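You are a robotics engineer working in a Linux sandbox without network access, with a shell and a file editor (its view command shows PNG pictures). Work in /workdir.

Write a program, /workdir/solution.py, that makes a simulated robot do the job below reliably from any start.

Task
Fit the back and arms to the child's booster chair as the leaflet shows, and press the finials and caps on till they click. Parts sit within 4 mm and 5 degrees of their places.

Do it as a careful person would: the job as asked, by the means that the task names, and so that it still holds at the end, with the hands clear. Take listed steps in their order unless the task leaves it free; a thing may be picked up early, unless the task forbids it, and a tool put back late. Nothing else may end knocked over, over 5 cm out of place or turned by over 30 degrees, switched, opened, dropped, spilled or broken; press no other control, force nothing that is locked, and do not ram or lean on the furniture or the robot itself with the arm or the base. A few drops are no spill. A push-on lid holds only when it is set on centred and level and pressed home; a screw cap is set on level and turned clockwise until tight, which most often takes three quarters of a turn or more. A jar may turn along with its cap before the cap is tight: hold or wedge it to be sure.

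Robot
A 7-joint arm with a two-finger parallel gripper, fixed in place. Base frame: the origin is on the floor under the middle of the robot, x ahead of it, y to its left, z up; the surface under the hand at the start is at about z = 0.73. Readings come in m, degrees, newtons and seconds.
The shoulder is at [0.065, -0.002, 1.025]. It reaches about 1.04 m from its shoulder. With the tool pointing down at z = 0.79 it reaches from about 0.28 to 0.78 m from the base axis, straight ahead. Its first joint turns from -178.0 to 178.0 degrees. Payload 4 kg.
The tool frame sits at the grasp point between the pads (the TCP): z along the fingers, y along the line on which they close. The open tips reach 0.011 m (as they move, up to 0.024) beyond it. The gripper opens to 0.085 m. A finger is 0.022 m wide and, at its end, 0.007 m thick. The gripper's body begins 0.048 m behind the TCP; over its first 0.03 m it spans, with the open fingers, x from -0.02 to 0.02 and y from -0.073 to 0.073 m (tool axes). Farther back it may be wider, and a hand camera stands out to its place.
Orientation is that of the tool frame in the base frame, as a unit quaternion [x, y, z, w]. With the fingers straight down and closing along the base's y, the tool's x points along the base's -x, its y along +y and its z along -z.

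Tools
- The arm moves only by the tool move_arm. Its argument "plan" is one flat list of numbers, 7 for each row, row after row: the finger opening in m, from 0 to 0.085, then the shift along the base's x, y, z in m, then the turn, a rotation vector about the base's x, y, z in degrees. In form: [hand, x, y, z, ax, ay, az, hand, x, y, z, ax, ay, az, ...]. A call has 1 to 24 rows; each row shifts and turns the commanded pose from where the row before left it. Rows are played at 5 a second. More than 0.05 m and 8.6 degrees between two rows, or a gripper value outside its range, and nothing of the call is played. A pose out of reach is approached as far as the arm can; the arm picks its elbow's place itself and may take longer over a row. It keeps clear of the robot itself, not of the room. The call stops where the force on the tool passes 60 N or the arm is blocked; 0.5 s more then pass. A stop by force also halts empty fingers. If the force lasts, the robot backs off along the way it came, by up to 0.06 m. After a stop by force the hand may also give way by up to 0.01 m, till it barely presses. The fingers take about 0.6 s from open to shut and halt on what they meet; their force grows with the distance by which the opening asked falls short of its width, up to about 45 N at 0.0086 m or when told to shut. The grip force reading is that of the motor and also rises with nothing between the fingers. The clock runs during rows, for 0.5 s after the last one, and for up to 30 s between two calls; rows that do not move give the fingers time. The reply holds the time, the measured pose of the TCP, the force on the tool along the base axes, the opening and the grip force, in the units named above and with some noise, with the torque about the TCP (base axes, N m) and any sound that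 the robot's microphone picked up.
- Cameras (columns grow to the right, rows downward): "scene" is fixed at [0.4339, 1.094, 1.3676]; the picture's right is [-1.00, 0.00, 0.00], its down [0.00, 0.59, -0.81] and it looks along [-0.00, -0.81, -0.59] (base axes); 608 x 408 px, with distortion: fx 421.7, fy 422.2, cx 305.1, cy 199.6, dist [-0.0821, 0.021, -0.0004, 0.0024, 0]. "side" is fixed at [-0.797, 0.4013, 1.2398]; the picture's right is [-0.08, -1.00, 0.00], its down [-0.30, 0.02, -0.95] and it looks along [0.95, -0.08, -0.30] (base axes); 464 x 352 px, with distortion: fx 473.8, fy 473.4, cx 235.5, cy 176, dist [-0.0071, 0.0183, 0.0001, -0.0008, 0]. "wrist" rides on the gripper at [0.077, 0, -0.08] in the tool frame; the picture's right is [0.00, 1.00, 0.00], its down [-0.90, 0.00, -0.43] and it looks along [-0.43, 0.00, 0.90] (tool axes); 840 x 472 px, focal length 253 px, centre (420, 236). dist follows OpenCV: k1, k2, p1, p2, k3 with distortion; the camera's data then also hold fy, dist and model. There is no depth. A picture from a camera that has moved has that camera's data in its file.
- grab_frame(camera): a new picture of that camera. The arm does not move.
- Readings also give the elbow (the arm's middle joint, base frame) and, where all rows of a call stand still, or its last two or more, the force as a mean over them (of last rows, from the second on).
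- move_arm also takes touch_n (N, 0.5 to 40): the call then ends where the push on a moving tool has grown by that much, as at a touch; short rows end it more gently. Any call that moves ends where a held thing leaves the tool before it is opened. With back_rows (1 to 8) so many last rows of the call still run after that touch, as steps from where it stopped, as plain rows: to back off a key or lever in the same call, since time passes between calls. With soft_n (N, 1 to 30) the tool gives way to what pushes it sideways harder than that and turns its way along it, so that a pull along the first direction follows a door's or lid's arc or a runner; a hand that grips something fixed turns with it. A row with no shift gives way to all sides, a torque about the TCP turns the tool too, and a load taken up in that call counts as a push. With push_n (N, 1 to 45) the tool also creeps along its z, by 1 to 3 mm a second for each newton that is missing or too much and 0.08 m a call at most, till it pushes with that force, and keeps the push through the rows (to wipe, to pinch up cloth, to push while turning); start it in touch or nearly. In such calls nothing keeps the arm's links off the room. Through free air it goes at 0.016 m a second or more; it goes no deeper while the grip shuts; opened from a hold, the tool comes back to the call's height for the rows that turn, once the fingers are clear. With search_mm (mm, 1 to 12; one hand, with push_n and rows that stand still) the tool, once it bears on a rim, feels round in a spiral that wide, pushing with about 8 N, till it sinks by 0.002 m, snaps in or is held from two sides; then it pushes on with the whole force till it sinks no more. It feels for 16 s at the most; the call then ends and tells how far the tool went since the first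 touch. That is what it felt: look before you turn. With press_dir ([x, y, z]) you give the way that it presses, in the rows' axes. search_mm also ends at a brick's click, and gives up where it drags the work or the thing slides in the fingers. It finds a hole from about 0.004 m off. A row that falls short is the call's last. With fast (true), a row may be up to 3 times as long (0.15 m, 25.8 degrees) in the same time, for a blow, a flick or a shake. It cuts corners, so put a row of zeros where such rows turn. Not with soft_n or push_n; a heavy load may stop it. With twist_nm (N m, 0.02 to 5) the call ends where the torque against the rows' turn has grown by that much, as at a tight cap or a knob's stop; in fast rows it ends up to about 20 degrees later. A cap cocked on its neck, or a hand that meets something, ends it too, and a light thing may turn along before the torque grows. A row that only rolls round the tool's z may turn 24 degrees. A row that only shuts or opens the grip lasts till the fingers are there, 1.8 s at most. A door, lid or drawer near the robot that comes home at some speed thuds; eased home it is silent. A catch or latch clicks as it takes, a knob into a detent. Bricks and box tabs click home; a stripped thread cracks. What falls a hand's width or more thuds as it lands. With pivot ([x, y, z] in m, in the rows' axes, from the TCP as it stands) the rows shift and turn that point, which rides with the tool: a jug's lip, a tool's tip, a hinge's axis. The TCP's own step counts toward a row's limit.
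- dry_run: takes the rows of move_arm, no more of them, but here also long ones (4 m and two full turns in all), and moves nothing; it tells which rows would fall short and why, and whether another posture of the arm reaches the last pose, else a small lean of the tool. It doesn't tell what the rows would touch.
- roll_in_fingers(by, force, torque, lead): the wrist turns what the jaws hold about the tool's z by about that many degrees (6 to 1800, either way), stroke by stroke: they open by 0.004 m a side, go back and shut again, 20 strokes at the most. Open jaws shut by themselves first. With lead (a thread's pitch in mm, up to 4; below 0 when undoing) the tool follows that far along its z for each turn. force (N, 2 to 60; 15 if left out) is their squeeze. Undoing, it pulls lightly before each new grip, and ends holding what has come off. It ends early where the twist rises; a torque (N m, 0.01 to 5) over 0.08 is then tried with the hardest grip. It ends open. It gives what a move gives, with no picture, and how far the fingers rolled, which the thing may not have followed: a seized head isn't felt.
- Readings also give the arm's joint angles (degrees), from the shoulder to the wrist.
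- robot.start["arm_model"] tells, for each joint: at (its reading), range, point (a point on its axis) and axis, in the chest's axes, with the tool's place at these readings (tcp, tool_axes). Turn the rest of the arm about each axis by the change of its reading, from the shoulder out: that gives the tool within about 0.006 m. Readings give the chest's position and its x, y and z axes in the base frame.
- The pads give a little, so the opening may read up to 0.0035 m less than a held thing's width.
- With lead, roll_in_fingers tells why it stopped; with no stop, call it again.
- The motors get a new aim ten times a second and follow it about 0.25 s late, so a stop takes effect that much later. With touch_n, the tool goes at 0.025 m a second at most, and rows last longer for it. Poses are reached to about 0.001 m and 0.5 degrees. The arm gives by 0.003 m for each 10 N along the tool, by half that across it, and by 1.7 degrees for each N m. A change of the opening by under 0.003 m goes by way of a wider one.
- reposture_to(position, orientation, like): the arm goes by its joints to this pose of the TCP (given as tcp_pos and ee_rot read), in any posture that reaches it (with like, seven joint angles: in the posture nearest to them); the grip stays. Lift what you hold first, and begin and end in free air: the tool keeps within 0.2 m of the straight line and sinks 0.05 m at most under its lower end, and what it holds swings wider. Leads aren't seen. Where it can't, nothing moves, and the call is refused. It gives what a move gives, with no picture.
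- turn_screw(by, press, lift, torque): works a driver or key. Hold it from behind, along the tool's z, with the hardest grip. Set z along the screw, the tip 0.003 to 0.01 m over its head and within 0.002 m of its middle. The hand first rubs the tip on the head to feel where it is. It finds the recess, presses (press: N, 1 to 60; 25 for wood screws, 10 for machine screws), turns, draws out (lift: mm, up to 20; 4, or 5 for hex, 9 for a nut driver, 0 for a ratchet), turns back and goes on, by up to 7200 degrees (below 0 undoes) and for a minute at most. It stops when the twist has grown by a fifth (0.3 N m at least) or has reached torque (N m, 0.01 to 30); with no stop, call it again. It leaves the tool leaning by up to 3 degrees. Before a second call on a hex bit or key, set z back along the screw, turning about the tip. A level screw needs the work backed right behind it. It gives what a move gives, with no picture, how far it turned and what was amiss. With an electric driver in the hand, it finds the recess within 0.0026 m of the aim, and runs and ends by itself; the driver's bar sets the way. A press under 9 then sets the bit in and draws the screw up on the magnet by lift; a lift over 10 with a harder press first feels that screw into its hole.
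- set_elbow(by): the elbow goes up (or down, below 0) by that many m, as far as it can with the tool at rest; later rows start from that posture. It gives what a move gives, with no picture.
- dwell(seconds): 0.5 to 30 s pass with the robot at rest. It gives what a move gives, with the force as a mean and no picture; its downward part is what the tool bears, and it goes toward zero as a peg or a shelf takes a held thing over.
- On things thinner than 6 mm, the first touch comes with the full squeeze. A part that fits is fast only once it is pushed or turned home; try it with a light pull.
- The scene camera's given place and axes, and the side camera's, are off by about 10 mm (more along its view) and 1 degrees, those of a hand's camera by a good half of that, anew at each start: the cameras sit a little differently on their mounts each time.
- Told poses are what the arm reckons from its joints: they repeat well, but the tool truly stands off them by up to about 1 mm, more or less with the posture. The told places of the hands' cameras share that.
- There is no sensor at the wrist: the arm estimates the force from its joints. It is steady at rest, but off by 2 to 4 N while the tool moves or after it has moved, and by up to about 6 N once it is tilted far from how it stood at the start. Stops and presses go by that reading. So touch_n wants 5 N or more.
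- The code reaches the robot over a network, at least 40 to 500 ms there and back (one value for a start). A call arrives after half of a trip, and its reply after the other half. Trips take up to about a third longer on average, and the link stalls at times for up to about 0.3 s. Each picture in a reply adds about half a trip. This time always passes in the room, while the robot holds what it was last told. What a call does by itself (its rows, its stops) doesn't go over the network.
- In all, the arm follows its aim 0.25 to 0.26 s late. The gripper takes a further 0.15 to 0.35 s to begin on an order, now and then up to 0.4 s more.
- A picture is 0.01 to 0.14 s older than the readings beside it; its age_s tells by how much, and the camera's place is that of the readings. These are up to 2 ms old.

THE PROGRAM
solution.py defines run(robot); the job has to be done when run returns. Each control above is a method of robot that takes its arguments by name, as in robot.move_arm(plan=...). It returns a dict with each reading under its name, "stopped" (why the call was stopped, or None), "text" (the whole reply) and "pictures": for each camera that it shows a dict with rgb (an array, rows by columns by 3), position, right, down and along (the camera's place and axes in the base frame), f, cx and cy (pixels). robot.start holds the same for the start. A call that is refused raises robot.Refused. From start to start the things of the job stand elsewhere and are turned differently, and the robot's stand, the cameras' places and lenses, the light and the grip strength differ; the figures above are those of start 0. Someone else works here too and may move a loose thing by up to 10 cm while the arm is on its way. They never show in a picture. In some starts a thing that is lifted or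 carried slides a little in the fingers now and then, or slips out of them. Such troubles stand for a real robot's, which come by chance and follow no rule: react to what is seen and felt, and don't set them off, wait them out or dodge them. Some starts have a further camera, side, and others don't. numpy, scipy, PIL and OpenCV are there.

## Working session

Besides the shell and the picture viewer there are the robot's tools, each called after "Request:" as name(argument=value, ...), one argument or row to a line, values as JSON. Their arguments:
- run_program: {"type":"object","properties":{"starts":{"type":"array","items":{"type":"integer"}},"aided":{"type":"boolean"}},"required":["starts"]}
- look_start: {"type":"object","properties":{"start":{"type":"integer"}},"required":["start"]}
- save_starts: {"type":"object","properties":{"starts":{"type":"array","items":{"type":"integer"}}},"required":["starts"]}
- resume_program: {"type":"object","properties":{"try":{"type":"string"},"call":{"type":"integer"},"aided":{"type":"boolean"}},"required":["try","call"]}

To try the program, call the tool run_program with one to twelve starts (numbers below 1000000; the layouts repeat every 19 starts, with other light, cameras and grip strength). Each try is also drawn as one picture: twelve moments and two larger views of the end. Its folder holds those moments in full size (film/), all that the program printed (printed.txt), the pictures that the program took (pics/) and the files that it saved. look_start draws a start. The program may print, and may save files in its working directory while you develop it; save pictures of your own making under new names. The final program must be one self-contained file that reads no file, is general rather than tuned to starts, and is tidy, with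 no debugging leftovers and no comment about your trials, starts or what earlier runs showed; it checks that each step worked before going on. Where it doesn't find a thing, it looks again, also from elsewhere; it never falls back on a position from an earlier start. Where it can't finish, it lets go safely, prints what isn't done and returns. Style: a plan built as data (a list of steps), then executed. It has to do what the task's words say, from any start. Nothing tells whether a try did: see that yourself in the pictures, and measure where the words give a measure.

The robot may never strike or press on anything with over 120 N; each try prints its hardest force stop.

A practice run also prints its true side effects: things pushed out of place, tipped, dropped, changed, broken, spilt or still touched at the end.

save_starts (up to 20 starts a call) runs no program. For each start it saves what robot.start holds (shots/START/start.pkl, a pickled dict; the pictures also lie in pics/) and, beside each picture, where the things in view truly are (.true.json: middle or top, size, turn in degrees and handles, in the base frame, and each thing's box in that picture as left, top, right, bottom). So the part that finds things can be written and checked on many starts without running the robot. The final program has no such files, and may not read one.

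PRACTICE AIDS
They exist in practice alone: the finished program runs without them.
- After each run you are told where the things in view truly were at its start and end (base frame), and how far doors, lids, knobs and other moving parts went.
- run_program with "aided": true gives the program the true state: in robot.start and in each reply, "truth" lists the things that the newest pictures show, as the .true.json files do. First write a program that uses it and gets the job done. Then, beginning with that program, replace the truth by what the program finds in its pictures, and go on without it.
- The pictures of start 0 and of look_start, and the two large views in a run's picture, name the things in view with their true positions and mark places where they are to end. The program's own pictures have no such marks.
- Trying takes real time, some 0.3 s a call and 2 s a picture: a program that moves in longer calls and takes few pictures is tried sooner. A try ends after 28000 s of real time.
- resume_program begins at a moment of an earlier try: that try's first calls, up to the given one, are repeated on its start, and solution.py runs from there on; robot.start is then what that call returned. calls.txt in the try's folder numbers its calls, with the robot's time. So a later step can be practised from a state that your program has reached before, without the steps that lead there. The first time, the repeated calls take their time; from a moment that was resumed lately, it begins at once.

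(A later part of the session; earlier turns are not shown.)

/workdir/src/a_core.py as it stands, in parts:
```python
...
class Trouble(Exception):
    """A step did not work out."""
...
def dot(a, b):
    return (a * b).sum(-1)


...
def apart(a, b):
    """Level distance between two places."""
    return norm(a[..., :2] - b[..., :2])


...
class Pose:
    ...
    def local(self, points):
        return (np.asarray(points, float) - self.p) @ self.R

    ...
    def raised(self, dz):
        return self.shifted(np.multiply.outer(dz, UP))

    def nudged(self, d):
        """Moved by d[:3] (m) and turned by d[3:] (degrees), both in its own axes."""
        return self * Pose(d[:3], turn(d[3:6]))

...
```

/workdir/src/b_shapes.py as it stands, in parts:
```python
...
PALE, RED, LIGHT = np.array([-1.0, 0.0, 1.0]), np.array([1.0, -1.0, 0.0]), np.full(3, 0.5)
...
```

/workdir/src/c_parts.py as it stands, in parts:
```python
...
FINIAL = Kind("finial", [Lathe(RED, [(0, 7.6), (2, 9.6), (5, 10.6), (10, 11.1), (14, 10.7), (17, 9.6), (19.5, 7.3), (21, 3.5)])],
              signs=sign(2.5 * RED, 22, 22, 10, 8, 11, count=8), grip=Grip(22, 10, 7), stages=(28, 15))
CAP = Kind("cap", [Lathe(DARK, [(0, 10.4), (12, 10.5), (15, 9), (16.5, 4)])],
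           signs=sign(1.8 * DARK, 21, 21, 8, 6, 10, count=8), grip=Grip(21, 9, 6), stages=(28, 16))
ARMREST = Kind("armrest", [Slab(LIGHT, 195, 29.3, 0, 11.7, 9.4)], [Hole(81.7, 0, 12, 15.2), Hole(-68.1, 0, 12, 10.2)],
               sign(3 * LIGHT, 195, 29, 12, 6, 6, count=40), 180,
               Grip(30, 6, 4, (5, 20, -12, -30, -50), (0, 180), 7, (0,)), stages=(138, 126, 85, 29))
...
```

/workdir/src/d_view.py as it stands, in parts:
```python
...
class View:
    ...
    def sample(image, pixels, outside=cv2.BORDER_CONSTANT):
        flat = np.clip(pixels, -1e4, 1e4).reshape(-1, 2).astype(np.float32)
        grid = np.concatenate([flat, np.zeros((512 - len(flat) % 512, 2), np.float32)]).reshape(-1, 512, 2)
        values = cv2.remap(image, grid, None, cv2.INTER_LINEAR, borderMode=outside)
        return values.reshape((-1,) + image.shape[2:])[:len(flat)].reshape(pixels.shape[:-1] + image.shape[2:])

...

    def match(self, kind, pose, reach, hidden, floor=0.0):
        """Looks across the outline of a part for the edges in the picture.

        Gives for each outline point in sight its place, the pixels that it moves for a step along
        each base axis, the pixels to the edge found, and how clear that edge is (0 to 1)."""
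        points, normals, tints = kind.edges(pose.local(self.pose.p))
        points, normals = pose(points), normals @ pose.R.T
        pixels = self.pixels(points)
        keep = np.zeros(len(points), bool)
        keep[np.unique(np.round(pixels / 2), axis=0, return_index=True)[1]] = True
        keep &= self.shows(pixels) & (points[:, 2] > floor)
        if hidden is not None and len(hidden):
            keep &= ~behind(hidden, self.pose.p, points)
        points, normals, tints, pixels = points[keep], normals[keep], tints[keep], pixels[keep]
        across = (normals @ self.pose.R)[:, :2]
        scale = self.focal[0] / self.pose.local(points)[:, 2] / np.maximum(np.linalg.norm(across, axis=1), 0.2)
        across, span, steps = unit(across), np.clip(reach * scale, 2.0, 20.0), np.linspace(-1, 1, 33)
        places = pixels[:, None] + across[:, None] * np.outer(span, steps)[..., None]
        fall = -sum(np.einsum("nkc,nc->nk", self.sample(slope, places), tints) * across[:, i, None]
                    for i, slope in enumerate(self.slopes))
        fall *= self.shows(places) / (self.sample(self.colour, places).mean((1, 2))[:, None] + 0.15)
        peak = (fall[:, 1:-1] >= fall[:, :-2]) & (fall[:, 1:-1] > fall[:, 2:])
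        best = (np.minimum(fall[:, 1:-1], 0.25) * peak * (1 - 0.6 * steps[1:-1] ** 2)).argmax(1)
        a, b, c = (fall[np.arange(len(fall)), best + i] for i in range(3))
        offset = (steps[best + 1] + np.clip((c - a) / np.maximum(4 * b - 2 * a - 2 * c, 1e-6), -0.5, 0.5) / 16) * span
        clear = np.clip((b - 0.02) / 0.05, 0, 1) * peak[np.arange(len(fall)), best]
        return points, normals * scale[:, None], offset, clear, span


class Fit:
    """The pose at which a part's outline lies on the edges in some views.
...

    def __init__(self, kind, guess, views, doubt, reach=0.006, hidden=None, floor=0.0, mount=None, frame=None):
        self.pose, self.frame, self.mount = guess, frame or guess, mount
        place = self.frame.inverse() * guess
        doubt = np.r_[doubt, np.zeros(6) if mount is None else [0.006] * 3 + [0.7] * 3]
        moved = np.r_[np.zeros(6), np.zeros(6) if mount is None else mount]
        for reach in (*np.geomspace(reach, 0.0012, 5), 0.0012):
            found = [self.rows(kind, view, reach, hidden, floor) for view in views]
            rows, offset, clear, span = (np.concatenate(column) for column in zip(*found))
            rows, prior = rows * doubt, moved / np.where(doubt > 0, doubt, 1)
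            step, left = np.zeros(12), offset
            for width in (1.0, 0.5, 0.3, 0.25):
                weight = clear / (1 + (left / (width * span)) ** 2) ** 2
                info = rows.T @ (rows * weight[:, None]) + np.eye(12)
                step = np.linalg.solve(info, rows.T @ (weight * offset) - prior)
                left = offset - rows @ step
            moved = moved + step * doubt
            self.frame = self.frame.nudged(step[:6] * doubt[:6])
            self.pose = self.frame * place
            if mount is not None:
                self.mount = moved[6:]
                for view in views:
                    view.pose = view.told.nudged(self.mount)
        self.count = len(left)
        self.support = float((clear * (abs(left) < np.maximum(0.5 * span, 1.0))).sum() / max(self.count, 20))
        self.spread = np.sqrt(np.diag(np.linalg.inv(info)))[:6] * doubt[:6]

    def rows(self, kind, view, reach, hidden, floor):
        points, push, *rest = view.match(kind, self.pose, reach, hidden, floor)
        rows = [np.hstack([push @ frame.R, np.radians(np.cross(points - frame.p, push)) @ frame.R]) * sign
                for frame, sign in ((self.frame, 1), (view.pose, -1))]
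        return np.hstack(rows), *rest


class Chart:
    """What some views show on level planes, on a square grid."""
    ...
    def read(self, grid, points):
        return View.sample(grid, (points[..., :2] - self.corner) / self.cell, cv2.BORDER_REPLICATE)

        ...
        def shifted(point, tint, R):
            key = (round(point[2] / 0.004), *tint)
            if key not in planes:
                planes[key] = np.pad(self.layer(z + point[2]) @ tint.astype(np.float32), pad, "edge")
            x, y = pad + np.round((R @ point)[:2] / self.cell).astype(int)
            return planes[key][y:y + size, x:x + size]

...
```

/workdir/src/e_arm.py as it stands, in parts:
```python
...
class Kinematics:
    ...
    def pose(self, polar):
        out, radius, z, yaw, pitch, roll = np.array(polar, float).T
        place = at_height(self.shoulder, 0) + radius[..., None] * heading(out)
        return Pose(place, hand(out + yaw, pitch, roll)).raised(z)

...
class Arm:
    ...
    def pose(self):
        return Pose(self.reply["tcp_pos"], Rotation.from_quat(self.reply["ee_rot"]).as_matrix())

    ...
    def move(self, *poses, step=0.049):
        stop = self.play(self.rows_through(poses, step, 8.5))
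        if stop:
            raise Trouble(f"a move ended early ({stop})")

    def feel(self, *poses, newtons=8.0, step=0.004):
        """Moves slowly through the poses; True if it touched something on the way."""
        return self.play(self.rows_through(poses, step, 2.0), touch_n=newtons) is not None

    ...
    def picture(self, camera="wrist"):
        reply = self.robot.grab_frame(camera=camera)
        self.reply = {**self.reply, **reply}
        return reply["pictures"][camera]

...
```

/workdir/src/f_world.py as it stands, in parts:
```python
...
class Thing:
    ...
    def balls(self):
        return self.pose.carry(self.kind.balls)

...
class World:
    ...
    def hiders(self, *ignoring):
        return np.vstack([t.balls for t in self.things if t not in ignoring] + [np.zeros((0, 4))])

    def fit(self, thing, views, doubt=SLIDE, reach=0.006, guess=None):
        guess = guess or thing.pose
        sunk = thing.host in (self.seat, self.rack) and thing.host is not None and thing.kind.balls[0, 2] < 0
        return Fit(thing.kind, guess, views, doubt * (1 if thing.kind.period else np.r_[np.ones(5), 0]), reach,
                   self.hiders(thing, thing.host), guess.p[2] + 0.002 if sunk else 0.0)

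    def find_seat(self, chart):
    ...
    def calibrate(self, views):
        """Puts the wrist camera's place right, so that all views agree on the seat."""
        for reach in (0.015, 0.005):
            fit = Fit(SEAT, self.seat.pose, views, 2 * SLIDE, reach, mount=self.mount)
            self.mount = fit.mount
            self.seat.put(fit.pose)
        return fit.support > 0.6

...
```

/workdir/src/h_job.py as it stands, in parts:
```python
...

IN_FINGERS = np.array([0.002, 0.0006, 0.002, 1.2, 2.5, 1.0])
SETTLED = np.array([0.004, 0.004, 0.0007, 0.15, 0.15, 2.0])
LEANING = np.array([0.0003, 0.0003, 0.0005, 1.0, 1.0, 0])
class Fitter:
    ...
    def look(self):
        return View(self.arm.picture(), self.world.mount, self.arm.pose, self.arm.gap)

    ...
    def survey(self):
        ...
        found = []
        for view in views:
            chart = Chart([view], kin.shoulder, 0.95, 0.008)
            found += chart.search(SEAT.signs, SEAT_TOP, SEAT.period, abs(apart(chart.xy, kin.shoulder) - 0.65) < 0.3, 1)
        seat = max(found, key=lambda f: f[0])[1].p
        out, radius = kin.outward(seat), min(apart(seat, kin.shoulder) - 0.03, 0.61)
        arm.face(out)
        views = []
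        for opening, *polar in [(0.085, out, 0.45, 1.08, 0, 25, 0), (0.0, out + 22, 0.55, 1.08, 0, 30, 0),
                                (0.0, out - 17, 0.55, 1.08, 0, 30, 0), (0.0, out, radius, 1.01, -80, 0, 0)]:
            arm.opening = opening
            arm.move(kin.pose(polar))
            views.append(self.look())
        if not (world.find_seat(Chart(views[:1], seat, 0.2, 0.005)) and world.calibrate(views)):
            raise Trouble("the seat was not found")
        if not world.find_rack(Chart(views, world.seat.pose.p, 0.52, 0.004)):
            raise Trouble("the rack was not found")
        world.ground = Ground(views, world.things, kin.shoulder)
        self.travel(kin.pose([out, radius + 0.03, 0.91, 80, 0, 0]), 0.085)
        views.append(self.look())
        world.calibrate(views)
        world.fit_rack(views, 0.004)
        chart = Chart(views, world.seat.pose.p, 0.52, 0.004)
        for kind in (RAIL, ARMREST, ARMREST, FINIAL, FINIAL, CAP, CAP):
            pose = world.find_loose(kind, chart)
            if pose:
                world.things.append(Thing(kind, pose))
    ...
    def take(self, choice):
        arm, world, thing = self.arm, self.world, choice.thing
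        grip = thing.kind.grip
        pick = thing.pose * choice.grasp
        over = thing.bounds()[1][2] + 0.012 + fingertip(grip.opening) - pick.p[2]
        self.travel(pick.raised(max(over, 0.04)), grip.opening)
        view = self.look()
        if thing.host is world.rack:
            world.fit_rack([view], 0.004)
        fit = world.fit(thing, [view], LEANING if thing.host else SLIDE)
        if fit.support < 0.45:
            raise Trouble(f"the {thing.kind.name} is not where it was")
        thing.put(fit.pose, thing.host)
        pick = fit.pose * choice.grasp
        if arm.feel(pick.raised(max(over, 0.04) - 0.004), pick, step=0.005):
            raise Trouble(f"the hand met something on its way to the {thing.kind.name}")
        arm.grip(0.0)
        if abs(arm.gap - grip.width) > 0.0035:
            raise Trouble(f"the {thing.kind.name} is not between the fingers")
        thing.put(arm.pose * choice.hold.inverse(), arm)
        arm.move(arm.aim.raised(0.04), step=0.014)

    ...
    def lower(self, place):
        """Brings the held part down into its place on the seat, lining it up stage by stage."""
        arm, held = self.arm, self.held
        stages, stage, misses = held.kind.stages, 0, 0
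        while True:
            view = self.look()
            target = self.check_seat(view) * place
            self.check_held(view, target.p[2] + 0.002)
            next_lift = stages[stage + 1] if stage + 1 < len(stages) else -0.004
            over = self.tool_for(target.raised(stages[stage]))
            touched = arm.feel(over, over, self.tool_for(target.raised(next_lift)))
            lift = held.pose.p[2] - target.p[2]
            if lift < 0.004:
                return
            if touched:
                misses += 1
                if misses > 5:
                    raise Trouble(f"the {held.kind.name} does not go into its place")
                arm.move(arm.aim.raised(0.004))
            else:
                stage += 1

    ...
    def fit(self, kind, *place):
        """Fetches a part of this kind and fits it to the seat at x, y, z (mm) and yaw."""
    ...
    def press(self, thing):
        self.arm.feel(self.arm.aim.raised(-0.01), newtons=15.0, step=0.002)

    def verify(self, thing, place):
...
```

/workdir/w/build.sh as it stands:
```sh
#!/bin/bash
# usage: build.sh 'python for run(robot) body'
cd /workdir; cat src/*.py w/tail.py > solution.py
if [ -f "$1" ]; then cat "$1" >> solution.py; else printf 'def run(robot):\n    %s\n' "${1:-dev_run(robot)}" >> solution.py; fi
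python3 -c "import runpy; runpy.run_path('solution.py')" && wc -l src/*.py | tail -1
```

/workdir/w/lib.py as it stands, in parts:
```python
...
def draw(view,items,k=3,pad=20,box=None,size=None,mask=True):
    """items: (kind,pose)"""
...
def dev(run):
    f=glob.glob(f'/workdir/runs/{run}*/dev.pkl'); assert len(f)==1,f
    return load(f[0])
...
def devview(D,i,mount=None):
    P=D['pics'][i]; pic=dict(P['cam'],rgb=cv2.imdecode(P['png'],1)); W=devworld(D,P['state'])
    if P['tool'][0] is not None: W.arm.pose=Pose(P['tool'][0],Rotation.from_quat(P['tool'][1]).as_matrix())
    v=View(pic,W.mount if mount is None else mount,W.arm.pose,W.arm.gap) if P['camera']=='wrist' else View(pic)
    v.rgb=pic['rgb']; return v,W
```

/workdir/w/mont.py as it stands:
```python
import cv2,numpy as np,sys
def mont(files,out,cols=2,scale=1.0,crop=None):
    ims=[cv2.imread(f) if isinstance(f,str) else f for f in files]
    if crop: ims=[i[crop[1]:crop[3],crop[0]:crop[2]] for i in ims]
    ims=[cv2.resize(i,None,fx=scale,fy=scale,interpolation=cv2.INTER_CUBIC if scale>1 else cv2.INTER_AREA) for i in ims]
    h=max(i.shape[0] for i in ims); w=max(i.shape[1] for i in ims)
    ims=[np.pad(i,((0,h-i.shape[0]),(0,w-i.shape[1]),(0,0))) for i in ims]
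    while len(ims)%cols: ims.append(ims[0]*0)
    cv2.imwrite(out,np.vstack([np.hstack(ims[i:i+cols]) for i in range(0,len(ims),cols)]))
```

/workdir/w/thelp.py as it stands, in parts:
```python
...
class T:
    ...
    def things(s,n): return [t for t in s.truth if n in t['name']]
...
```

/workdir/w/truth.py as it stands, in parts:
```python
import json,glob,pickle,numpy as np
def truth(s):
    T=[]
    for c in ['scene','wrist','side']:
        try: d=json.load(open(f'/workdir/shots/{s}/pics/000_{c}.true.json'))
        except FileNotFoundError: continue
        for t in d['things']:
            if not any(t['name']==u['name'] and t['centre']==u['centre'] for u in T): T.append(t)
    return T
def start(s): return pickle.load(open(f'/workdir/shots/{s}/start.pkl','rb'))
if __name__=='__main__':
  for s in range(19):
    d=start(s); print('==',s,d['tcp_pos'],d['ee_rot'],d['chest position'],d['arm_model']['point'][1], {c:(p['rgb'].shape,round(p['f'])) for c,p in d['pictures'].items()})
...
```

View /workdir/w/a.png

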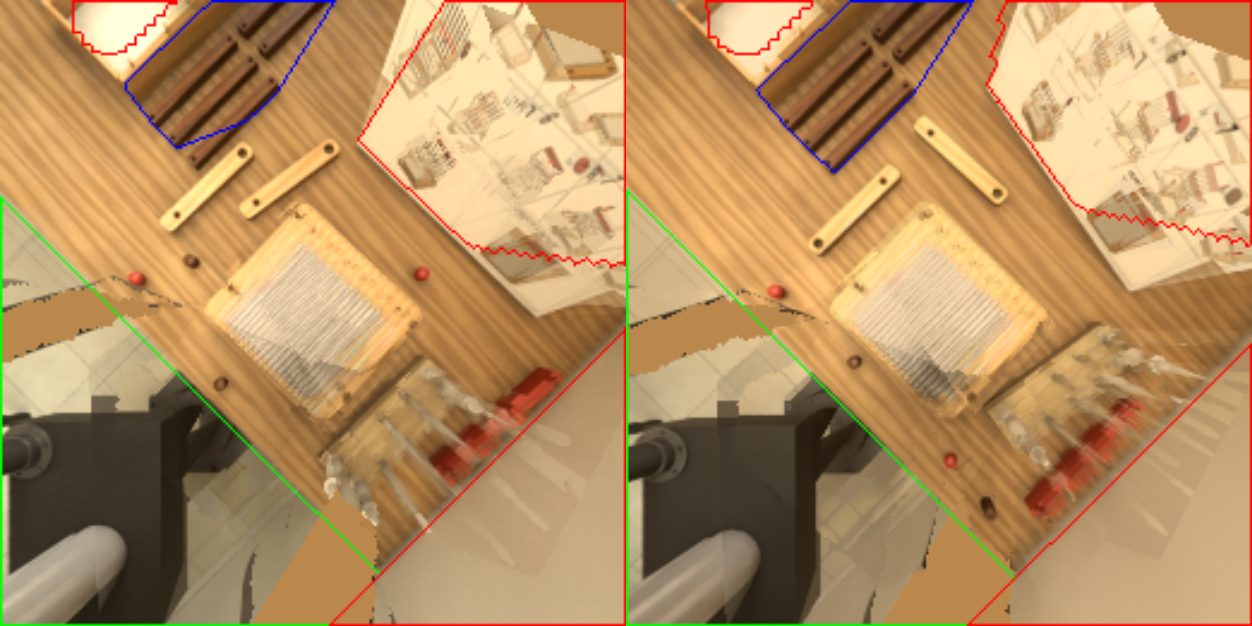

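```bash
cd /workdir
python3 - <<'E'
p='src/h_job.py'; s=open(p).read()
a=s.index("        for opening, *polar in [("); b=s.index("        if not world.find_rack")
s=s[:a]+'''        arm.opening = 0.0
        for side, *polar in [(-20, 0.41, 1.08, 0, 15, 0), (-17, 0.55, 1.08, 0, 30, 0), (20, 0.55, 1.08, 0, 30, 0),
                             (22, 0.41, 1.08, 0, 15, 0), (0, radius, 1.01, -70, 0, 0)]:
            arm.move(kin.pose([out + side, *polar]))
            views.append(self.look())
        if not (world.find_seat(Chart(views[1:3], seat, 0.2, 0.005)) and world.calibrate(views)):
            raise Trouble("the seat was not found")
'''+s[b:]
s=s.replace("0.91, 80, 0, 0]), 0.085)","0.91, 60, 0, 0]), 0.085)")
s=s.replace("if fit.support < 0.45:\n            raise Trouble(f\"the {thing","if fit.support < 0.3:\n            raise Trouble(f\"the {thing")
s=s.replace("            if lift < 0.004:\n","            if lift < stages[-1] - 0.009:\n")
s=s.replace('''        self.arm.feel(self.arm.aim.raised(-0.01), newtons=15.0, step=0.002)
''','''        arm, clicks = self.arm, self.arm.clicks
        for newtons in (15.0, 25.0, 38.0) if thing.kind in (FINIAL, CAP) else (15.0,):
            arm.feel(arm.aim.raised(-0.018), newtons=newtons, step=0.002)
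            if arm.clicks > clicks:
                break
''')
s=s.replace("IN_FINGERS = np.array([0.002, 0.0006, 0.002, 1.2, 2.5, 1.0])","IN_FINGERS = np.array([0.0015, 0.001, 0.0004, 1.2, 2.5, 1.0])")
open(p,'w').write(s)
E
w/build.sh
```

```text
 1171 total
```

Request:
run_program(
  starts=[9,14,2,4],
)

```text
start 9: the program ran to its end; ended at 144 s after 80 calls; force stops 0; side effects: booster arm post1 is still touched; picture: runs/016_start9/film.png
truly, at the start (base frame, m): booster chair seat middle [0.415, 0.397, 0.759], turned -43.0 degrees; chair back post middle [0.627, 0.268, 0.844], turned -45.0 degrees; chair back post middle [0.594, 0.302, 0.844], turned -45.0 degrees; chair arm post middle [0.485, 0.127, 0.795], turned -45.0 degrees; chair arm post middle [0.451, 0.162, 0.795], turned -45.0 degrees; chair spindle middle [0.592, 0.233, 0.826], turned -45.0 degrees; chair spindle middle [0.558, 0.267, 0.826], turned -45.0 degrees; chair spindle middle [0.556, 0.198, 0.826], turned -45.0 degrees; chair spindle middle [0.522, 0.232, 0.826], turned -45.0 degrees; chair spindle middle [0.521, 0.162, 0.826], turned -45.0 degrees; chair armrest middle [0.376, 0.621, 0.736], turned -54.0 degrees; chair armrest middle [0.238, 0.607, 0.736], turned -47.0 degrees; red crest rail middle [0.712, 0.219, 0.747], turned 41.0 degrees; red chair finial middle [0.122, 0.454, 0.741], turned 143.0 degrees; red chair finial middle [0.596, 0.463, 0.741], turned -124.0 degrees; dark armrest cap middle [0.211, 0.485, 0.738], turned 87.0 degrees
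truly, at the end (base frame, m): booster chair seat middle [0.415, 0.397, 0.759], turned -43.0 degrees; chair back post middle [0.4, 0.538, 0.864], turned 17.0 degrees; chair back post middle [0.557, 0.39, 0.864], turned -44.0 degrees; chair arm post middle [0.297, 0.429, 0.815], turned 4.0 degrees; chair arm post middle [0.45, 0.278, 0.836], turned -47.0 degrees; chair spindle middle [0.592, 0.233, 0.826], turned -45.0 degrees; chair spindle middle [0.558, 0.267, 0.826], turned -45.0 degrees; chair spindle middle [0.556, 0.198, 0.826], turned -45.0 degrees; chair spindle middle [0.522, 0.232, 0.826], turned -45.0 degrees; chair spindle middle [0.521, 0.162, 0.826], turned -45.0 degrees; chair armrest middle [0.376, 0.621, 0.736], turned -54.0 degrees; chair armrest middle [0.238, 0.607, 0.736], turned -47.0 degrees; red crest rail middle [0.712, 0.219, 0.747], turned 41.0 degrees; red chair finial middle [0.122, 0.454, 0.741], turned 143.0 degrees; red chair finial middle [0.596, 0.463, 0.741], turned -124.0 degrees; dark armrest cap middle [0.211, 0.485, 0.738], turned 87.0 degrees
failed at step 4 144.0 Trouble('the arm post does not go into its place')

start 14: the program ran to its end; ended at 235 s after 115 calls; force stops 0; side effects: none; picture: runs/016_start14/film.png
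truly, at the start (base frame, m): booster chair seat middle [0.401, 0.404, 0.759], turned -44.0 degrees; chair back post middle [0.69, 0.325, 0.844], turned -54.0 degrees; chair back post middle [0.662, 0.364, 0.844], turned -54.0 degrees; chair arm post middle [0.528, 0.208, 0.795], turned -54.0 degrees; chair arm post middle [0.5, 0.247, 0.795], turned -54.0 degrees; chair spindle middle [0.65, 0.296, 0.826], turned -54.0 degrees; chair spindle middle [0.622, 0.335, 0.826], turned -54.0 degrees; chair spindle middle [0.609, 0.267, 0.826], turned -54.0 degrees; chair spindle middle [0.581, 0.306, 0.826], turned -54.0 degrees; chair spindle middle [0.569, 0.237, 0.826], turned -54.0 degrees; chair armrest middle [0.259, 0.576, 0.736], turned 134.0 degrees; chair armrest middle [0.438, 0.659, 0.736], turned -133.0 degrees; red crest rail middle [0.637, 0.171, 0.747], turned -134.0 degrees; red chair finial middle [0.42, 0.158, 0.741], turned 175.0 degrees; red chair finial middle [0.131, 0.439, 0.741], turned 173.0 degrees; dark armrest cap middle [0.485, 0.075, 0.738], turned -179.0 degrees
truly, at the end (base frame, m): booster chair seat middle [0.401, 0.404, 0.759], turned -44.0 degrees; chair back post middle [0.543, 0.394, 0.864], turned -33.0 degrees; chair back post middle [0.388, 0.545, 0.864], turned 2.0 degrees; chair arm post middle [0.283, 0.437, 0.815], turned -14.0 degrees; chair arm post middle [0.438, 0.287, 0.815], turned -59.0 degrees; chair spindle middle [0.65, 0.296, 0.826], turned -54.0 degrees; chair spindle middle [0.622, 0.335, 0.826], turned -54.0 degrees; chair spindle middle [0.609, 0.267, 0.826], turned -54.0 degrees; chair spindle middle [0.581, 0.306, 0.826], turned -54.0 degrees; chair spindle middle [0.569, 0.237, 0.826], turned -54.0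 degrees; chair armrest middle [0.331, 0.487, 0.857], turned -44.0 degrees; chair armrest middle [0.486, 0.336, 0.857], turned -44.0 degrees; red crest rail middle [0.637, 0.171, 0.747], turned -134.0 degrees; red chair finial middle [0.42, 0.158, 0.741], turned 175.0 degrees; red chair finial middle [0.131, 0.439, 0.741], turned 173.0 degrees; dark armrest cap middle [0.485, 0.075, 0.738], turned -179.0 degrees
failed at step 7 234.6 Trouble('the spindle is not where it was')

start 2: the program ran to its end; ended at 217 s after 109 calls; force stops 0; side effects: none; picture: runs/016_start2/film.png
truly, at the start (base frame, m): booster chair seat middle [0.34, 0.482, 0.759], turned -45.0 degrees; chair back post middle [0.574, 0.41, 0.844], turned -44.0 degrees; chair back post middle [0.54, 0.443, 0.844], turned -44.0 degrees; chair arm post middle [0.435, 0.266, 0.795], turned -44.0 degrees; chair arm post middle [0.401, 0.3, 0.795], turned -44.0 degrees; chair spindle middle [0.539, 0.374, 0.826], turned -44.0 degrees; chair spindle middle [0.505, 0.407, 0.826], turned -44.0 degrees; chair spindle middle [0.505, 0.338, 0.826], turned -44.0 degrees; chair spindle middle [0.47, 0.371, 0.826], turned -44.0 degrees; chair spindle middle [0.47, 0.302, 0.826], turned -44.0 degrees; chair armrest middle [0.325, 0.713, 0.736], turned -52.0 degrees; chair armrest middle [0.255, 0.757, 0.736], turned -47.0 degrees; red crest rail middle [0.596, 0.294, 0.747], turned 59.0 degrees; red chair finial middle [0.192, 0.58, 0.741], turned 86.0 degrees; red chair finial middle [0.277, 0.279, 0.741], turned -107.0 degrees; dark armrest cap middle [0.434, 0.638, 0.738], turned -125.0 degrees
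truly, at the end (base frame, m): booster chair seat middle [0.34, 0.482, 0.759], turned -45.0 degrees; chair back post middle [0.482, 0.47, 0.864], turned -30.0 degrees; chair back post middle [0.329, 0.623, 0.864], turned 1.0 degrees; chair arm post middle [0.376, 0.364, 0.815], turned -32.0 degrees; chair arm post middle [0.223, 0.517, 0.815], turned -15.0 degrees; chair spindle middle [0.54, 0.374, 0.826], turned -44.0 degrees; chair spindle middle [0.505, 0.407, 0.826], turned -44.0 degrees; chair spindle middle [0.505, 0.338, 0.826], turned -44.0 degrees; chair spindle middle [0.47, 0.371, 0.826], turned -44.0 degrees; chair spindle middle [0.47, 0.302, 0.826], turned -44.0 degrees; chair armrest middle [0.424, 0.413, 0.857], turned -45.0 degrees; chair armrest middle [0.271, 0.565, 0.857], turned -45.0 degrees; red crest rail middle [0.596, 0.294, 0.747], turned 59.0 degrees; red chair finial middle [0.192, 0.58, 0.741], turned 86.0 degrees; red chair finial middle [0.277, 0.279, 0.741], turned -107.0 degrees; dark armrest cap middle [0.434, 0.638, 0.738], turned -125.0 degrees
failed at step 7 216.8 Trouble('the spindle is not where it was')

start 4: the program ran to its end; ended at 190 s after 93 calls; force stops 0; side effects: none; picture: runs/016_start4/film.png
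truly, at the start (base frame, m): booster chair seat middle [0.411, 0.411, 0.759], turned -45.0 degrees; chair back post middle [0.652, 0.309, 0.844], turned -47.0 degrees; chair back post middle [0.62, 0.345, 0.844], turned -47.0 degrees; chair arm post middle [0.505, 0.174, 0.795], turned -47.0 degrees; chair arm post middle [0.473, 0.209, 0.795], turned -47.0 degrees; chair spindle middle [0.616, 0.275, 0.826], turned -47.0 degrees; chair spindle middle [0.583, 0.311, 0.826], turned -47.0 degrees; chair spindle middle [0.579, 0.241, 0.826], turned -47.0 degrees; chair spindle middle [0.546, 0.277, 0.826], turned -47.0 degrees; chair spindle middle [0.542, 0.208, 0.826], turned -47.0 degrees; chair armrest middle [0.565, 0.491, 0.736], turned -134.0 degrees; chair armrest middle [0.355, 0.65, 0.736], turned -75.0 degrees; red crest rail middle [0.667, 0.235, 0.747], turned 39.0 degrees; red chair finial middle [0.234, 0.36, 0.741], turned 40.0 degrees; red chair finial middle [0.285, 0.526, 0.741], turned -48.0 degrees; dark armrest cap middle [0.263, 0.304, 0.738], turned 91.0 degrees
truly, at the end (base frame, m): booster chair seat middle [0.411, 0.411, 0.759], turned -45.0 degrees; chair back post middle [0.552, 0.4, 0.864], turned -31.0 degrees; chair back post middle [0.4, 0.552, 0.864], turned 15.0 degrees; chair arm post middle [0.446, 0.293, 0.815], turned -45.0 degrees; chair arm post middle [0.294, 0.446, 0.815], turned -17.0 degrees; chair spindle middle [0.616, 0.275, 0.826], turned -47.0 degrees; chair spindle middle [0.583, 0.311, 0.826], turned -47.0 degrees; chair spindle middle [0.579, 0.241, 0.826], turned -47.0 degrees; chair spindle middle [0.546, 0.277, 0.826], turned -47.0 degrees; chair spindle middle [0.542, 0.208, 0.826], turned -47.0 degrees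; chair armrest middle [0.565, 0.491, 0.736], turned -134.0 degrees; chair armrest middle [0.342, 0.494, 0.857], turned -45.0 degrees; red crest rail middle [0.667, 0.235, 0.747], turned 39.0 degrees; red chair finial middle [0.234, 0.36, 0.741], turned 40.0 degrees; red chair finial middle [0.285, 0.526, 0.741], turned -48.0 degrees; dark armrest cap middle [0.263, 0.304, 0.738], turned 91.0 degrees
failed at step 6 189.3 Trouble('no way to bring the armrest to its place')
```

```bash
cd /workdir; grep -v "== \(take\|let_go\|press\)" runs/016_start9/dev.txt | cut -c1-175 | sed -n '/fit (state 19)/,$p' | head -48; for s in 14 2; do grep -B5 -m1 "!!" runs/016_start$s/dev.txt | cut -c1-170; done; grep -c "" runs/016*/dev.txt; grep "find_loose" runs/016*/dev.txt | grep None
```

```text
[ 57 112.8] == fit (state 19) arm post 108 -58 0 0
[ 58 116.4]   move 9  [0.4215 0.8974] [22.  7. -0.  0.] F [-1.0, 0.5, 1.9] T [-0.04, -0.2, -0.07] gap 28.0
[ 59 116.4] PIC 18 wrist
[ 59 116.4]     fit_rack 0.6638889145736108
[ 59 116.4]     fit arm post  sup 0.82 n 65 [ 0.   0.   0.  -0.1 -0.1 -0. ] lean 0.2
[ 60 119.3]   move 9 {'touch_n': 8.0} [0.4216 0.8574] [22.  7. -0.  0.] F [0.5, 1.0, 2.7] T [-0.07, -0.05, 0.02] gap 27.6
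[ 61 120.6]   move 1  [0.4217 0.8583] [22.  7. -0.  0.] F [-0.4, 1.1, 2.5] T [-0.05, -0.18, -0.03] gap 10.0
[ 62 121.8]   move 3  [0.4213 0.8981] [22.  7. -0.  0.] F [-1.1, 1.8, 4.4] T [-0.22, -0.15, -0.16] gap 9.6
[ 63 123.8]   move 5  [0.4827 0.9184] [35. -4. -0.  0.] F [-1.7, -0.7, 2.7] T [0.12, -0.31, -0.07] gap 9.6
[ 63 123.8] == lower (state 21) 
[ 64 123.8] PIC 19 wrist
[ 64 123.8]     fit seat  sup 0.88 n 511 [ 0.2  0.1 -0.1  0.1  0.1  0.1] lean 0.1
[ 64 123.8]     fit arm post held sup 0.41 n 57 [ 5.2  0.2  0.2  0.1 -2.7 -0. ] lean 2.4
[ 65 126.5]   move 8 {'touch_n': 8.0} [0.4836 0.9107] [35. -4. -3.  1.] F [-1.0, 0.4, 3.4] T [0.06, -0.15, 0.02] gap 9.6 stopped in row 8: the force on the tool changed by as 
[ 66 127.3]   move 1  [0.4828 0.915 ] [35. -4. -3.  1.] F [-0.3, 0.1, 2.1] T [0.02, -0.1, -0.12] gap 9.6
[ 67 127.3] PIC 20 wrist
[ 67 127.3]     fit seat  sup 0.87 n 503 [ 0.1 -0.2 -0.1  0.1  0.1  0. ] lean 0.1
[ 67 127.3]     fit arm post held sup 0.51 n 60 [-0.8 -0.2 -0.1  0.2  1.4 -0. ] lean 1.4
[ 68 130.0]   move 8 {'touch_n': 8.0} [0.4821 0.9105] [36. -4. -1.  1.] F [-1.6, -1.1, 3.1] T [0.18, -0.22, -0.05] gap 9.6 stopped in row 8: the force on the tool changed by a
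[ 69 130.8]   move 1  [0.4809 0.9141] [36. -4. -1.  0.] F [-1.7, 1.1, 1.6] T [-0.09, -0.21, -0.1] gap 9.6
[ 70 130.8] PIC 21 wrist
[ 70 130.8]     fit seat  sup 0.89 n 499 [ 0.2  0.   0.   0.1  0.1 -0. ] lean 0.1
[ 70 130.8]     fit arm post held sup 0.41 n 58 [-1.   0.2 -0.   0.6  1.1 -0. ] lean 1.4
[ 71 133.5]   move 8 {'touch_n': 8.0} [0.48   0.9104] [36. -4. -0.  1.] F [-0.1, 0.4, 2.3] T [-0.08, 0.04, -0.06] gap 9.6 stopped in row 8: the force on the tool changed by as
[ 72 134.4]   move 1  [0.4807 0.9146] [36. -4. -0.  1.] F [-0.5, -0.4, 2.4] T [0.01, -0.06, -0.2] gap 9.6
[ 73 134.4] PIC 22 wrist
[ 73 134.4]     fit seat  sup 0.90 n 499 [-0.2  0.2 -0.   0.1  0.  -0. ] lean 0.1
[ 73 134.4]     fit arm post held sup 0.52 n 61 [-1.2  0.4 -0.   0.5  1.1 -0. ] lean 1.5
[ 74 137.0]   move 8 {'touch_n': 8.0} [0.4806 0.9105] [36. -4.  1.  1.] F [-1.7, 1.5, 3.5] T [-0.14, -0.07, -0.03] gap 9.6 stopped in row 8: the force on the tool changed by a
[ 75 137.8]   move 1  [0.4795 0.9142] [36. -4.  1.  1.] F [-1.0, 2.0, 3.1] T [-0.22, -0.02, -0.05] gap 9.6
[ 76 137.8] PIC 23 wrist
[ 76 137.8]     fit seat  sup 0.90 n 504 [ 0.2 -0.2 -0.   0.1  0.1  0. ] lean 0.1
[ 76 137.8]     fit arm post held sup 0.63 n 57 [-0.9  0.9 -0.   0.4  0.6  0. ] lean 0.6
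[ 77 140.6]   move 8 {'touch_n': 8.0} [0.4804 0.9101] [35. -4.  2.  1.] F [1.2, 1.3, 2.7] T [-0.14, 0.3, -0.01] gap 9.6 stopped in row 8: the force on the tool changed by as m
[ 78 141.4]   move 1  [0.4789 0.9137] [35. -4.  2.  1.] F [-0.4, 0.6, 2.8] T [-0.11, 0.07, -0.08] gap 9.6
[ 79 141.4] PIC 24 wrist
[ 79 141.4]     fit seat  sup 0.91 n 502 [-0.3 -0.   0.   0.1  0.  -0. ] lean 0.1
[ 79 141.4]     fit arm post held sup 0.63 n 55 [-1.4 -0.1 -0.  -0.1  0.7 -0. ] lean 0.8
[ 80 144.0]   move 8 {'touch_n': 8.0} [0.4791 0.91  ] [36. -4.  3.  1.] F [-1.1, 1.2, 3.7] T [-0.19, 0.0, 0.0] gap 9.6 stopped in row 8: the force on the tool changed by as mu
[ 80 144.0] !!  lower the arm post does not go into its place
[ 80 144.0] !!  fit the arm post does not go into its place
[ 80 144.0] Traceback (most recent call last):
  File "solution.py", line 1262, in dev_run
    PLAN[Dev.step][0].__get__(job) and getattr(job, PLAN[Dev.step][0].__name__)(*PLAN[Dev.step][1:])
                                       ~~~~~~~~~~~~~~~~~~~~~~~~~~~~~~~~~~~~~~~~^^^^^^^^^^^^^^^^^^^^^
  File "solution.py", line 1245, in g
    try: return f(self, *a, **k)
                ~^^^^^^^^^^^^^^^
[113 230.8] == take (state 38) cost 0.0 spindle
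[114 234.6]   move 8  [0.5604 0.9517] [25. -4. -0. -0.] F [-1.5, 0.0, 0.1] T [-0.04, -0.19, -0.1] gap 26.9
[115 234.6] PIC 35 wrist
[115 234.6]     fit_rack 0.49484652400774065
[115 234.6]     fit spindle  sup 0.22 n 92 [ 0.  -0.  -0.  -0.   0.5 -0. ] lean 0.5
[115 234.6] !!  take the spindle is not where it was
[107 213.2] == take (state 38) cost 0.0 spindle
[108 216.8]   move 6  [0.5071 0.9521] [36. -5. -1. -0.] F [0.6, -1.8, 0.5] T [0.21, -0.01, -0.08] gap 26.7
[109 216.8] PIC 34 wrist
[109 216.8]     fit_rack 0.44144109856531644
[109 216.8]     fit spindle  sup 0.19 n 90 [-0.  -0.   0.  -0.1 -0.4  0. ] lean 0.4
[109 216.8] !!  take the spindle is not where it was
runs/016_start14/dev.txt:241
runs/016_start2/dev.txt:233
runs/016_start4/dev.txt:192
runs/016_start9/dev.txt:169
runs/016_start14/dev.txt:[ 15  33.5]     find_loose None
```

```bash
cd /workdir/w; cat > t3.py <<'E'
from lib import *
ims=[]
for run,ii in (('016_start9',(15,19,24)),('016_start14',(35,)),('016_start2',(34,))):
  D=dev(run)
  for i in ii:
    v,W=devview(D,i); t=W.held or min(W.pegs,key=lambda t:apart(t.pose.p,W.arm.pose.p))
    ims.append(draw(v,[(t.kind,t.pose)],size=(300,560),pad=45,mask=False))
mont(ims,'a.png',5)
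E
python3 t3.py
```

```text
(no output)
```

View /workdir/w/a.png

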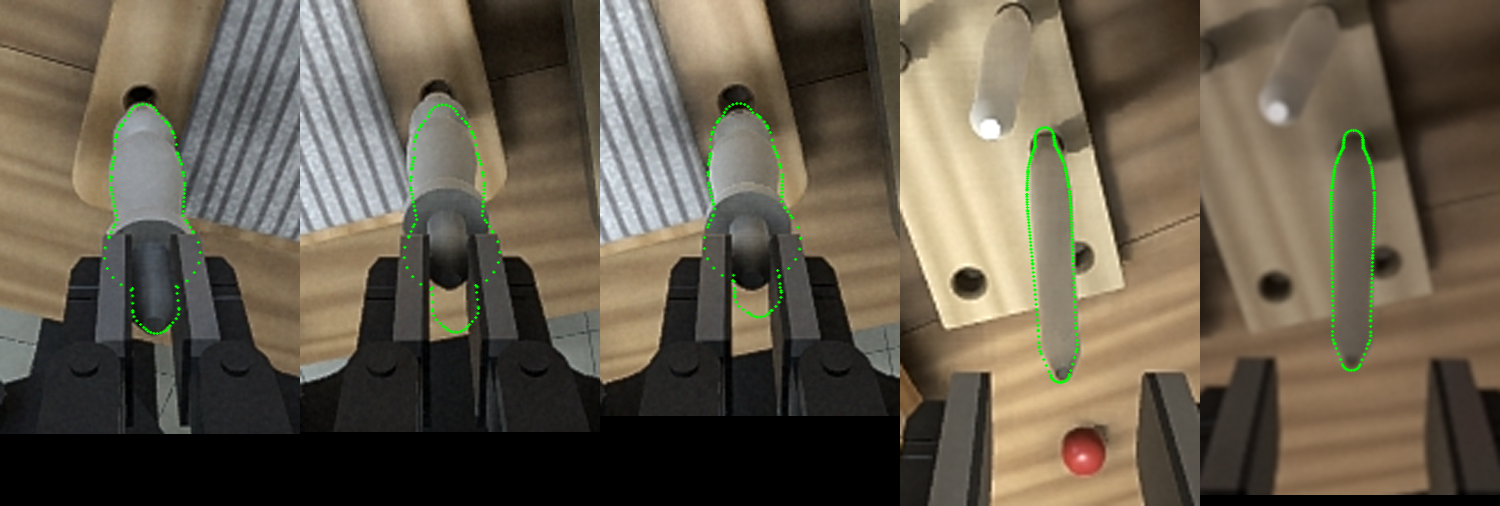

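```bash
cd /workdir
python3 - <<'E'
p='src/d_view.py'; s=open(p).read()
s=s.replace("def match(self, kind, pose, reach, hidden, floor=0.0):","def match(self, kind, pose, reach, hidden, floor, shade):")
s=s.replace('''        """Looks across the outline of a part for the edges in the picture.
''','''        """Looks across the outline of a part for edges of its tint; by shade, any edge along it counts too.
''')
s=s.replace('''        fall = -sum(np.einsum("nkc,nc->nk", self.sample(slope, places), tints) * across[:, i, None]
                    for i, slope in enumerate(self.slopes))
''','''        (right, down), (x, y) = (self.sample(slope, places) for slope in self.slopes), across.T[..., None, None]
        over, along = right * x + down * y, right * y - down * x
        fall = np.maximum(-dot(over, tints[:, None]), 0) + shade * np.maximum(abs(over @ LIGHT) - abs(along @ LIGHT), 0)
''')
s=s.replace("floor=0.0, mount=None, frame=None):","floor=0.0, mount=None, frame=None, shade=0.0):")
s=s.replace("self.rows(kind, view, reach, hidden, floor) for","self.rows(kind, view, reach, hidden, floor, shade) for")
s=s.replace('''    def rows(self, kind, view, reach, hidden, floor):
        points, push, *rest = view.match(kind, self.pose, reach, hidden, floor)''','''    def rows(self, kind, view, *how):
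        points, push, *rest = view.match(kind, self.pose, *how)''')
open(p,'w').write(s)
p='src/f_world.py'; s=open(p).read()
s=s.replace("reach=0.006, guess=None):","reach=0.006, guess=None, shade=0.0):").replace("if sunk else 0.0)","if sunk else 0.0, shade=shade)")
open(p,'w').write(s)
E
cd w; cat > t3.py <<'E'
from lib import *
for run in ('016_start9','016_start14','016_start2','016_start4'):
  D=dev(run)
  for i in range(6,len(D['pics'])):
    v,W=devview(D,i); t=W.held
    if not t:
        t=min(W.pegs,key=lambda t:apart(t.pose.p,W.arm.pose.p))
        if apart(t.pose.p,W.arm.pose.p)>.03: continue
        out=[]
        for sh in (0,.3,.6):
            f=W.fit(t,[v],LEANING,.004,shade=sh); top=np.array([0,0,t.kind.balls[-1,2]])
            g=W.fit(t,[v],LEANING,.004,shade=sh,guess=t.pose.shifted([.015,.01,0]))
            out.append(f"{f.support:.2f}/{g.support:.2f} {((f.pose(top)-t.pose(top))[:2]*1000).round(1)}")
        print(run[4:],i,t.kind.name,t.host.kind.name,*out,sep='  ')
E
python3 t3.py | awk 'NR%2==0 || /spindle/'
```

```text
start9  9  back post  seat  0.40/0.18 [-2.6 -3.8]  0.50/0.21 [-2.3 -3.9]  0.58/0.22 [-2.3 -3.8]
start9  13  back post  seat  0.16/0.15 [-1.8  0.2]  0.52/0.33 [-3.5 -1.5]  0.59/0.35 [-3.3 -1.5]
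start9  17  arm post  seat  0.87/0.10 [-2.2 -2.5]  0.87/0.16 [-2.1 -2.4]  0.85/0.17 [-2.  -2.3]
start14  6  back post  rack  0.57/0.11 [ 0.  -0.2]  0.70/0.18 [-0.1 -0.3]  0.82/0.27 [-0.1 -0.3]
start14  10  back post  rack  0.34/0.21 [-0.3 -0.6]  0.64/0.40 [0.8 0.1]  0.73/0.47 [1.  0.2]
start14  14  arm post  rack  0.42/0.12 [1.1 0.5]  0.65/0.13 [0.5 0.3]  0.71/0.20 [0.6 0.1]
start14  18  arm post  rack  0.49/0.04 [0.3 0.4]  0.74/0.05 [0.2 0.3]  0.80/0.12 [0.1 0.4]
start14  28  arm post  seat  1.00/0.00 [0.7 0.3]  1.00/0.09 [0.7 0.3]  1.00/0.25 [0.7 0.3]
start14  35  spindle  rack  0.19/0.06 [1.4 0.1]  0.55/0.28 [ 0.9 -0.3]  0.77/0.44 [ 0.7 -0.5]
start2  9  back post  seat  0.37/0.04 [ 0.1 -1.1]  0.53/0.09 [-0.1 -1.7]  0.66/0.13 [-0.1 -1.8]
start2  13  back post  seat  0.20/0.10 [-2.7 -0.6]  0.42/0.28 [-2.8 -0.5]  0.49/0.32 [-2.8 -0.6]
start2  17  arm post  seat  0.80/0.04 [-1.1 -2.8]  0.80/0.09 [-1.  -2.3]  0.68/0.08 [-0.5 -1.2]
start2  21  arm post  seat  0.45/0.11 [-1.6  0.9]  0.68/0.13 [-2.2  0.4]  0.72/0.13 [-2.2  0.3]
start2  34  spindle  rack  0.19/0.04 [-1.1 -0.9]  0.36/0.10 [0.7 0.3]  0.60/0.29 [0.8 0.2]
start4  9  back post  seat  0.42/0.07 [-1.9 -2.2]  0.44/0.11 [-1.9 -2.3]  0.46/0.19 [-1.9 -2.2]
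start4  13  back post  seat  0.40/0.17 [-3.4 -2.1]  0.61/0.24 [-3.3 -1.7]  0.66/0.28 [-3.  -1.6]
start4  17  arm post  seat  0.79/0.05 [-2.1 -3.7]  0.81/0.12 [-2.1 -3.8]  0.81/0.24 [-1.9 -3.8]
start4  22  arm post  seat  0.78/0.06 [-2.4 -1.3]  0.90/0.08 [-2.4 -1.4]  0.91/0.11 [-2.4 -1.3]
```

```bash
cd /workdir/w; cat > t3.py <<'E'
from lib import *
ims=[]
for run in ('016_start9','016_start14','016_start2','016_start4'):
  D=dev(run); print(run,D['states'][1]['mount'].round(4)); seen=set()
  for i in range(6,len(D['pics'])):
    v,W=devview(D,i); t=W.held
    if not t or t.kind is ARMREST or W.things.index(t) in seen: continue
    seen.add(W.things.index(t))
    pads=W.arm.pose.nudged([0,0,.014,0,0,0]); out=[]
    for sh in (0,.5):
        f=Fit(t.kind,t.pose,[v],np.array([.0015,.0015,.0015,1.2,2.5,1]),.005,W.hiders(t),.778,frame=pads,shade=sh)
        out.append(f"{f.support:.2f} pads {(pads.local(f.frame.p)*1000).round(1)} foot {((f.pose([0,0,-.02])-t.pose([0,0,-.02]))@pads.R*1000).round(1)}")
    print(i,t.kind.name,*out)
    if len(seen) in (1,3): ims.append(draw(v,[(t.kind,f.pose)],size=(330,620),pad=15,mask=False))
mont(ims,'a.png',4)
E
python3 t3.py
```

```text
016_start9 [-0.0048 -0.0008 -0.0127 -0.1083 -0.1542  0.432 ]
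7 back post 0.47 pads [ 1.5 -0.3  1.3] foot [ 0.4 -1.2  1.3] 0.64 pads [0.9 0.3 1.5] foot [ 0.4 -1.6  1.4]
11 back post 0.31 pads [1.3 0.  1.7] foot [ 0.2 -0.5  1.7] 0.75 pads [ 0.2 -0.7  1.2] foot [ 0.2 -0.4  1.2]
15 arm post 0.81 pads [ 0.5 -0.7  0.3] foot [ 0.9 -0.5  0.3] 0.88 pads [-0.1 -0.6 -0.1] foot [ 1.2 -0.6 -0.1]
19 arm post 0.45 pads [ 0.8 -0.4  0.1] foot [ 5.7 -1.9  0. ] 0.51 pads [-0.3 -0.9 -0.7] foot [ 5.9 -2.2 -0.9]
016_start14 [-0.0069  0.     -0.0033  0.4143 -0.6844 -0.1592]
7 back post 0.46 pads [ 1.9 -1.3  2.2] foot [ 1.5 -0.6  2.1] 0.85 pads [ 0.  -0.7  0.3] foot [ 2.3 -0.8  0.6]
11 back post 0.51 pads [ 2.4 -0.2  2.6] foot [ 0.3 -0.6  2.3] 0.87 pads [ 0.2 -0.5  1.4] foot [1.3 0.4 1.6]
15 arm post 0.68 pads [ 2.4 -0.7  1.9] foot [ 1.3 -0.6  1.9] 0.80 pads [ 2.4 -0.6  1.8] foot [ 1.4 -0.5  1.8]
19 arm post 0.48 pads [ 0.6 -0.2 -0.1] foot [ 3.1 -0.9 -0.2] 0.75 pads [ 0.7 -1.   0.1] foot [ 2.9 -0.9  0.1]
016_start2 [-0.0003  0.0068 -0.0047  0.5283 -0.3022 -0.3448]
7 back post 0.49 pads [ 2.  -0.8  1.7] foot [ 1.2 -2.   1.6] 0.82 pads [ 0.1  0.1 -0. ] foot [ 1.9 -2.2  0.3]
11 back post 0.37 pads [1.3 1.3 1.2] foot [ 0.9 -0.4  1.2] 0.67 pads [0.4 0.3 2.2] foot [0.2 0.2 2.2]
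15 arm post 0.72 pads [ 0.5 -0.   0.2] foot [-1.4 -0.7  0.2] 0.76 pads [ 0.  -0.2 -0. ] foot [-1.3 -0.5 -0. ]
19 arm post 0.71 pads [1.3 0.2 0.6] foot [ 2.1 -0.6  0.6] 0.94 pads [ 0.4  0.1 -0.3] foot [ 2.6 -0.6 -0.3]
016_start4 [-0.003  -0.0001 -0.0057 -0.0615  0.1322 -0.0549]
7 back post 0.65 pads [ 0.6 -0.3  1.5] foot [-0.1 -2.3  1.4] 0.70 pads [1.1 0.1 0.8] foot [-0.2 -2.6  0.8]
11 back post 0.77 pads [2.1 0.1 2.6] foot [ 0.1 -1.   2.2] 0.91 pads [ 0.3 -0.2  0.7] foot [ 0.9 -1.2  0.8]
15 arm post 0.79 pads [1.9 0.  1.5] foot [ 2.3 -0.8  1.4] 0.88 pads [ 1.4 -0.3  1.1] foot [ 2.2 -0.6  1.1]
19 arm post 0.68 pads [2.1 0.6 1. ] foot [ 4.2 -0.9  1. ] 0.90 pads [1.5 0.4 0.4] foot [ 4.5 -0.4  0.3]
```

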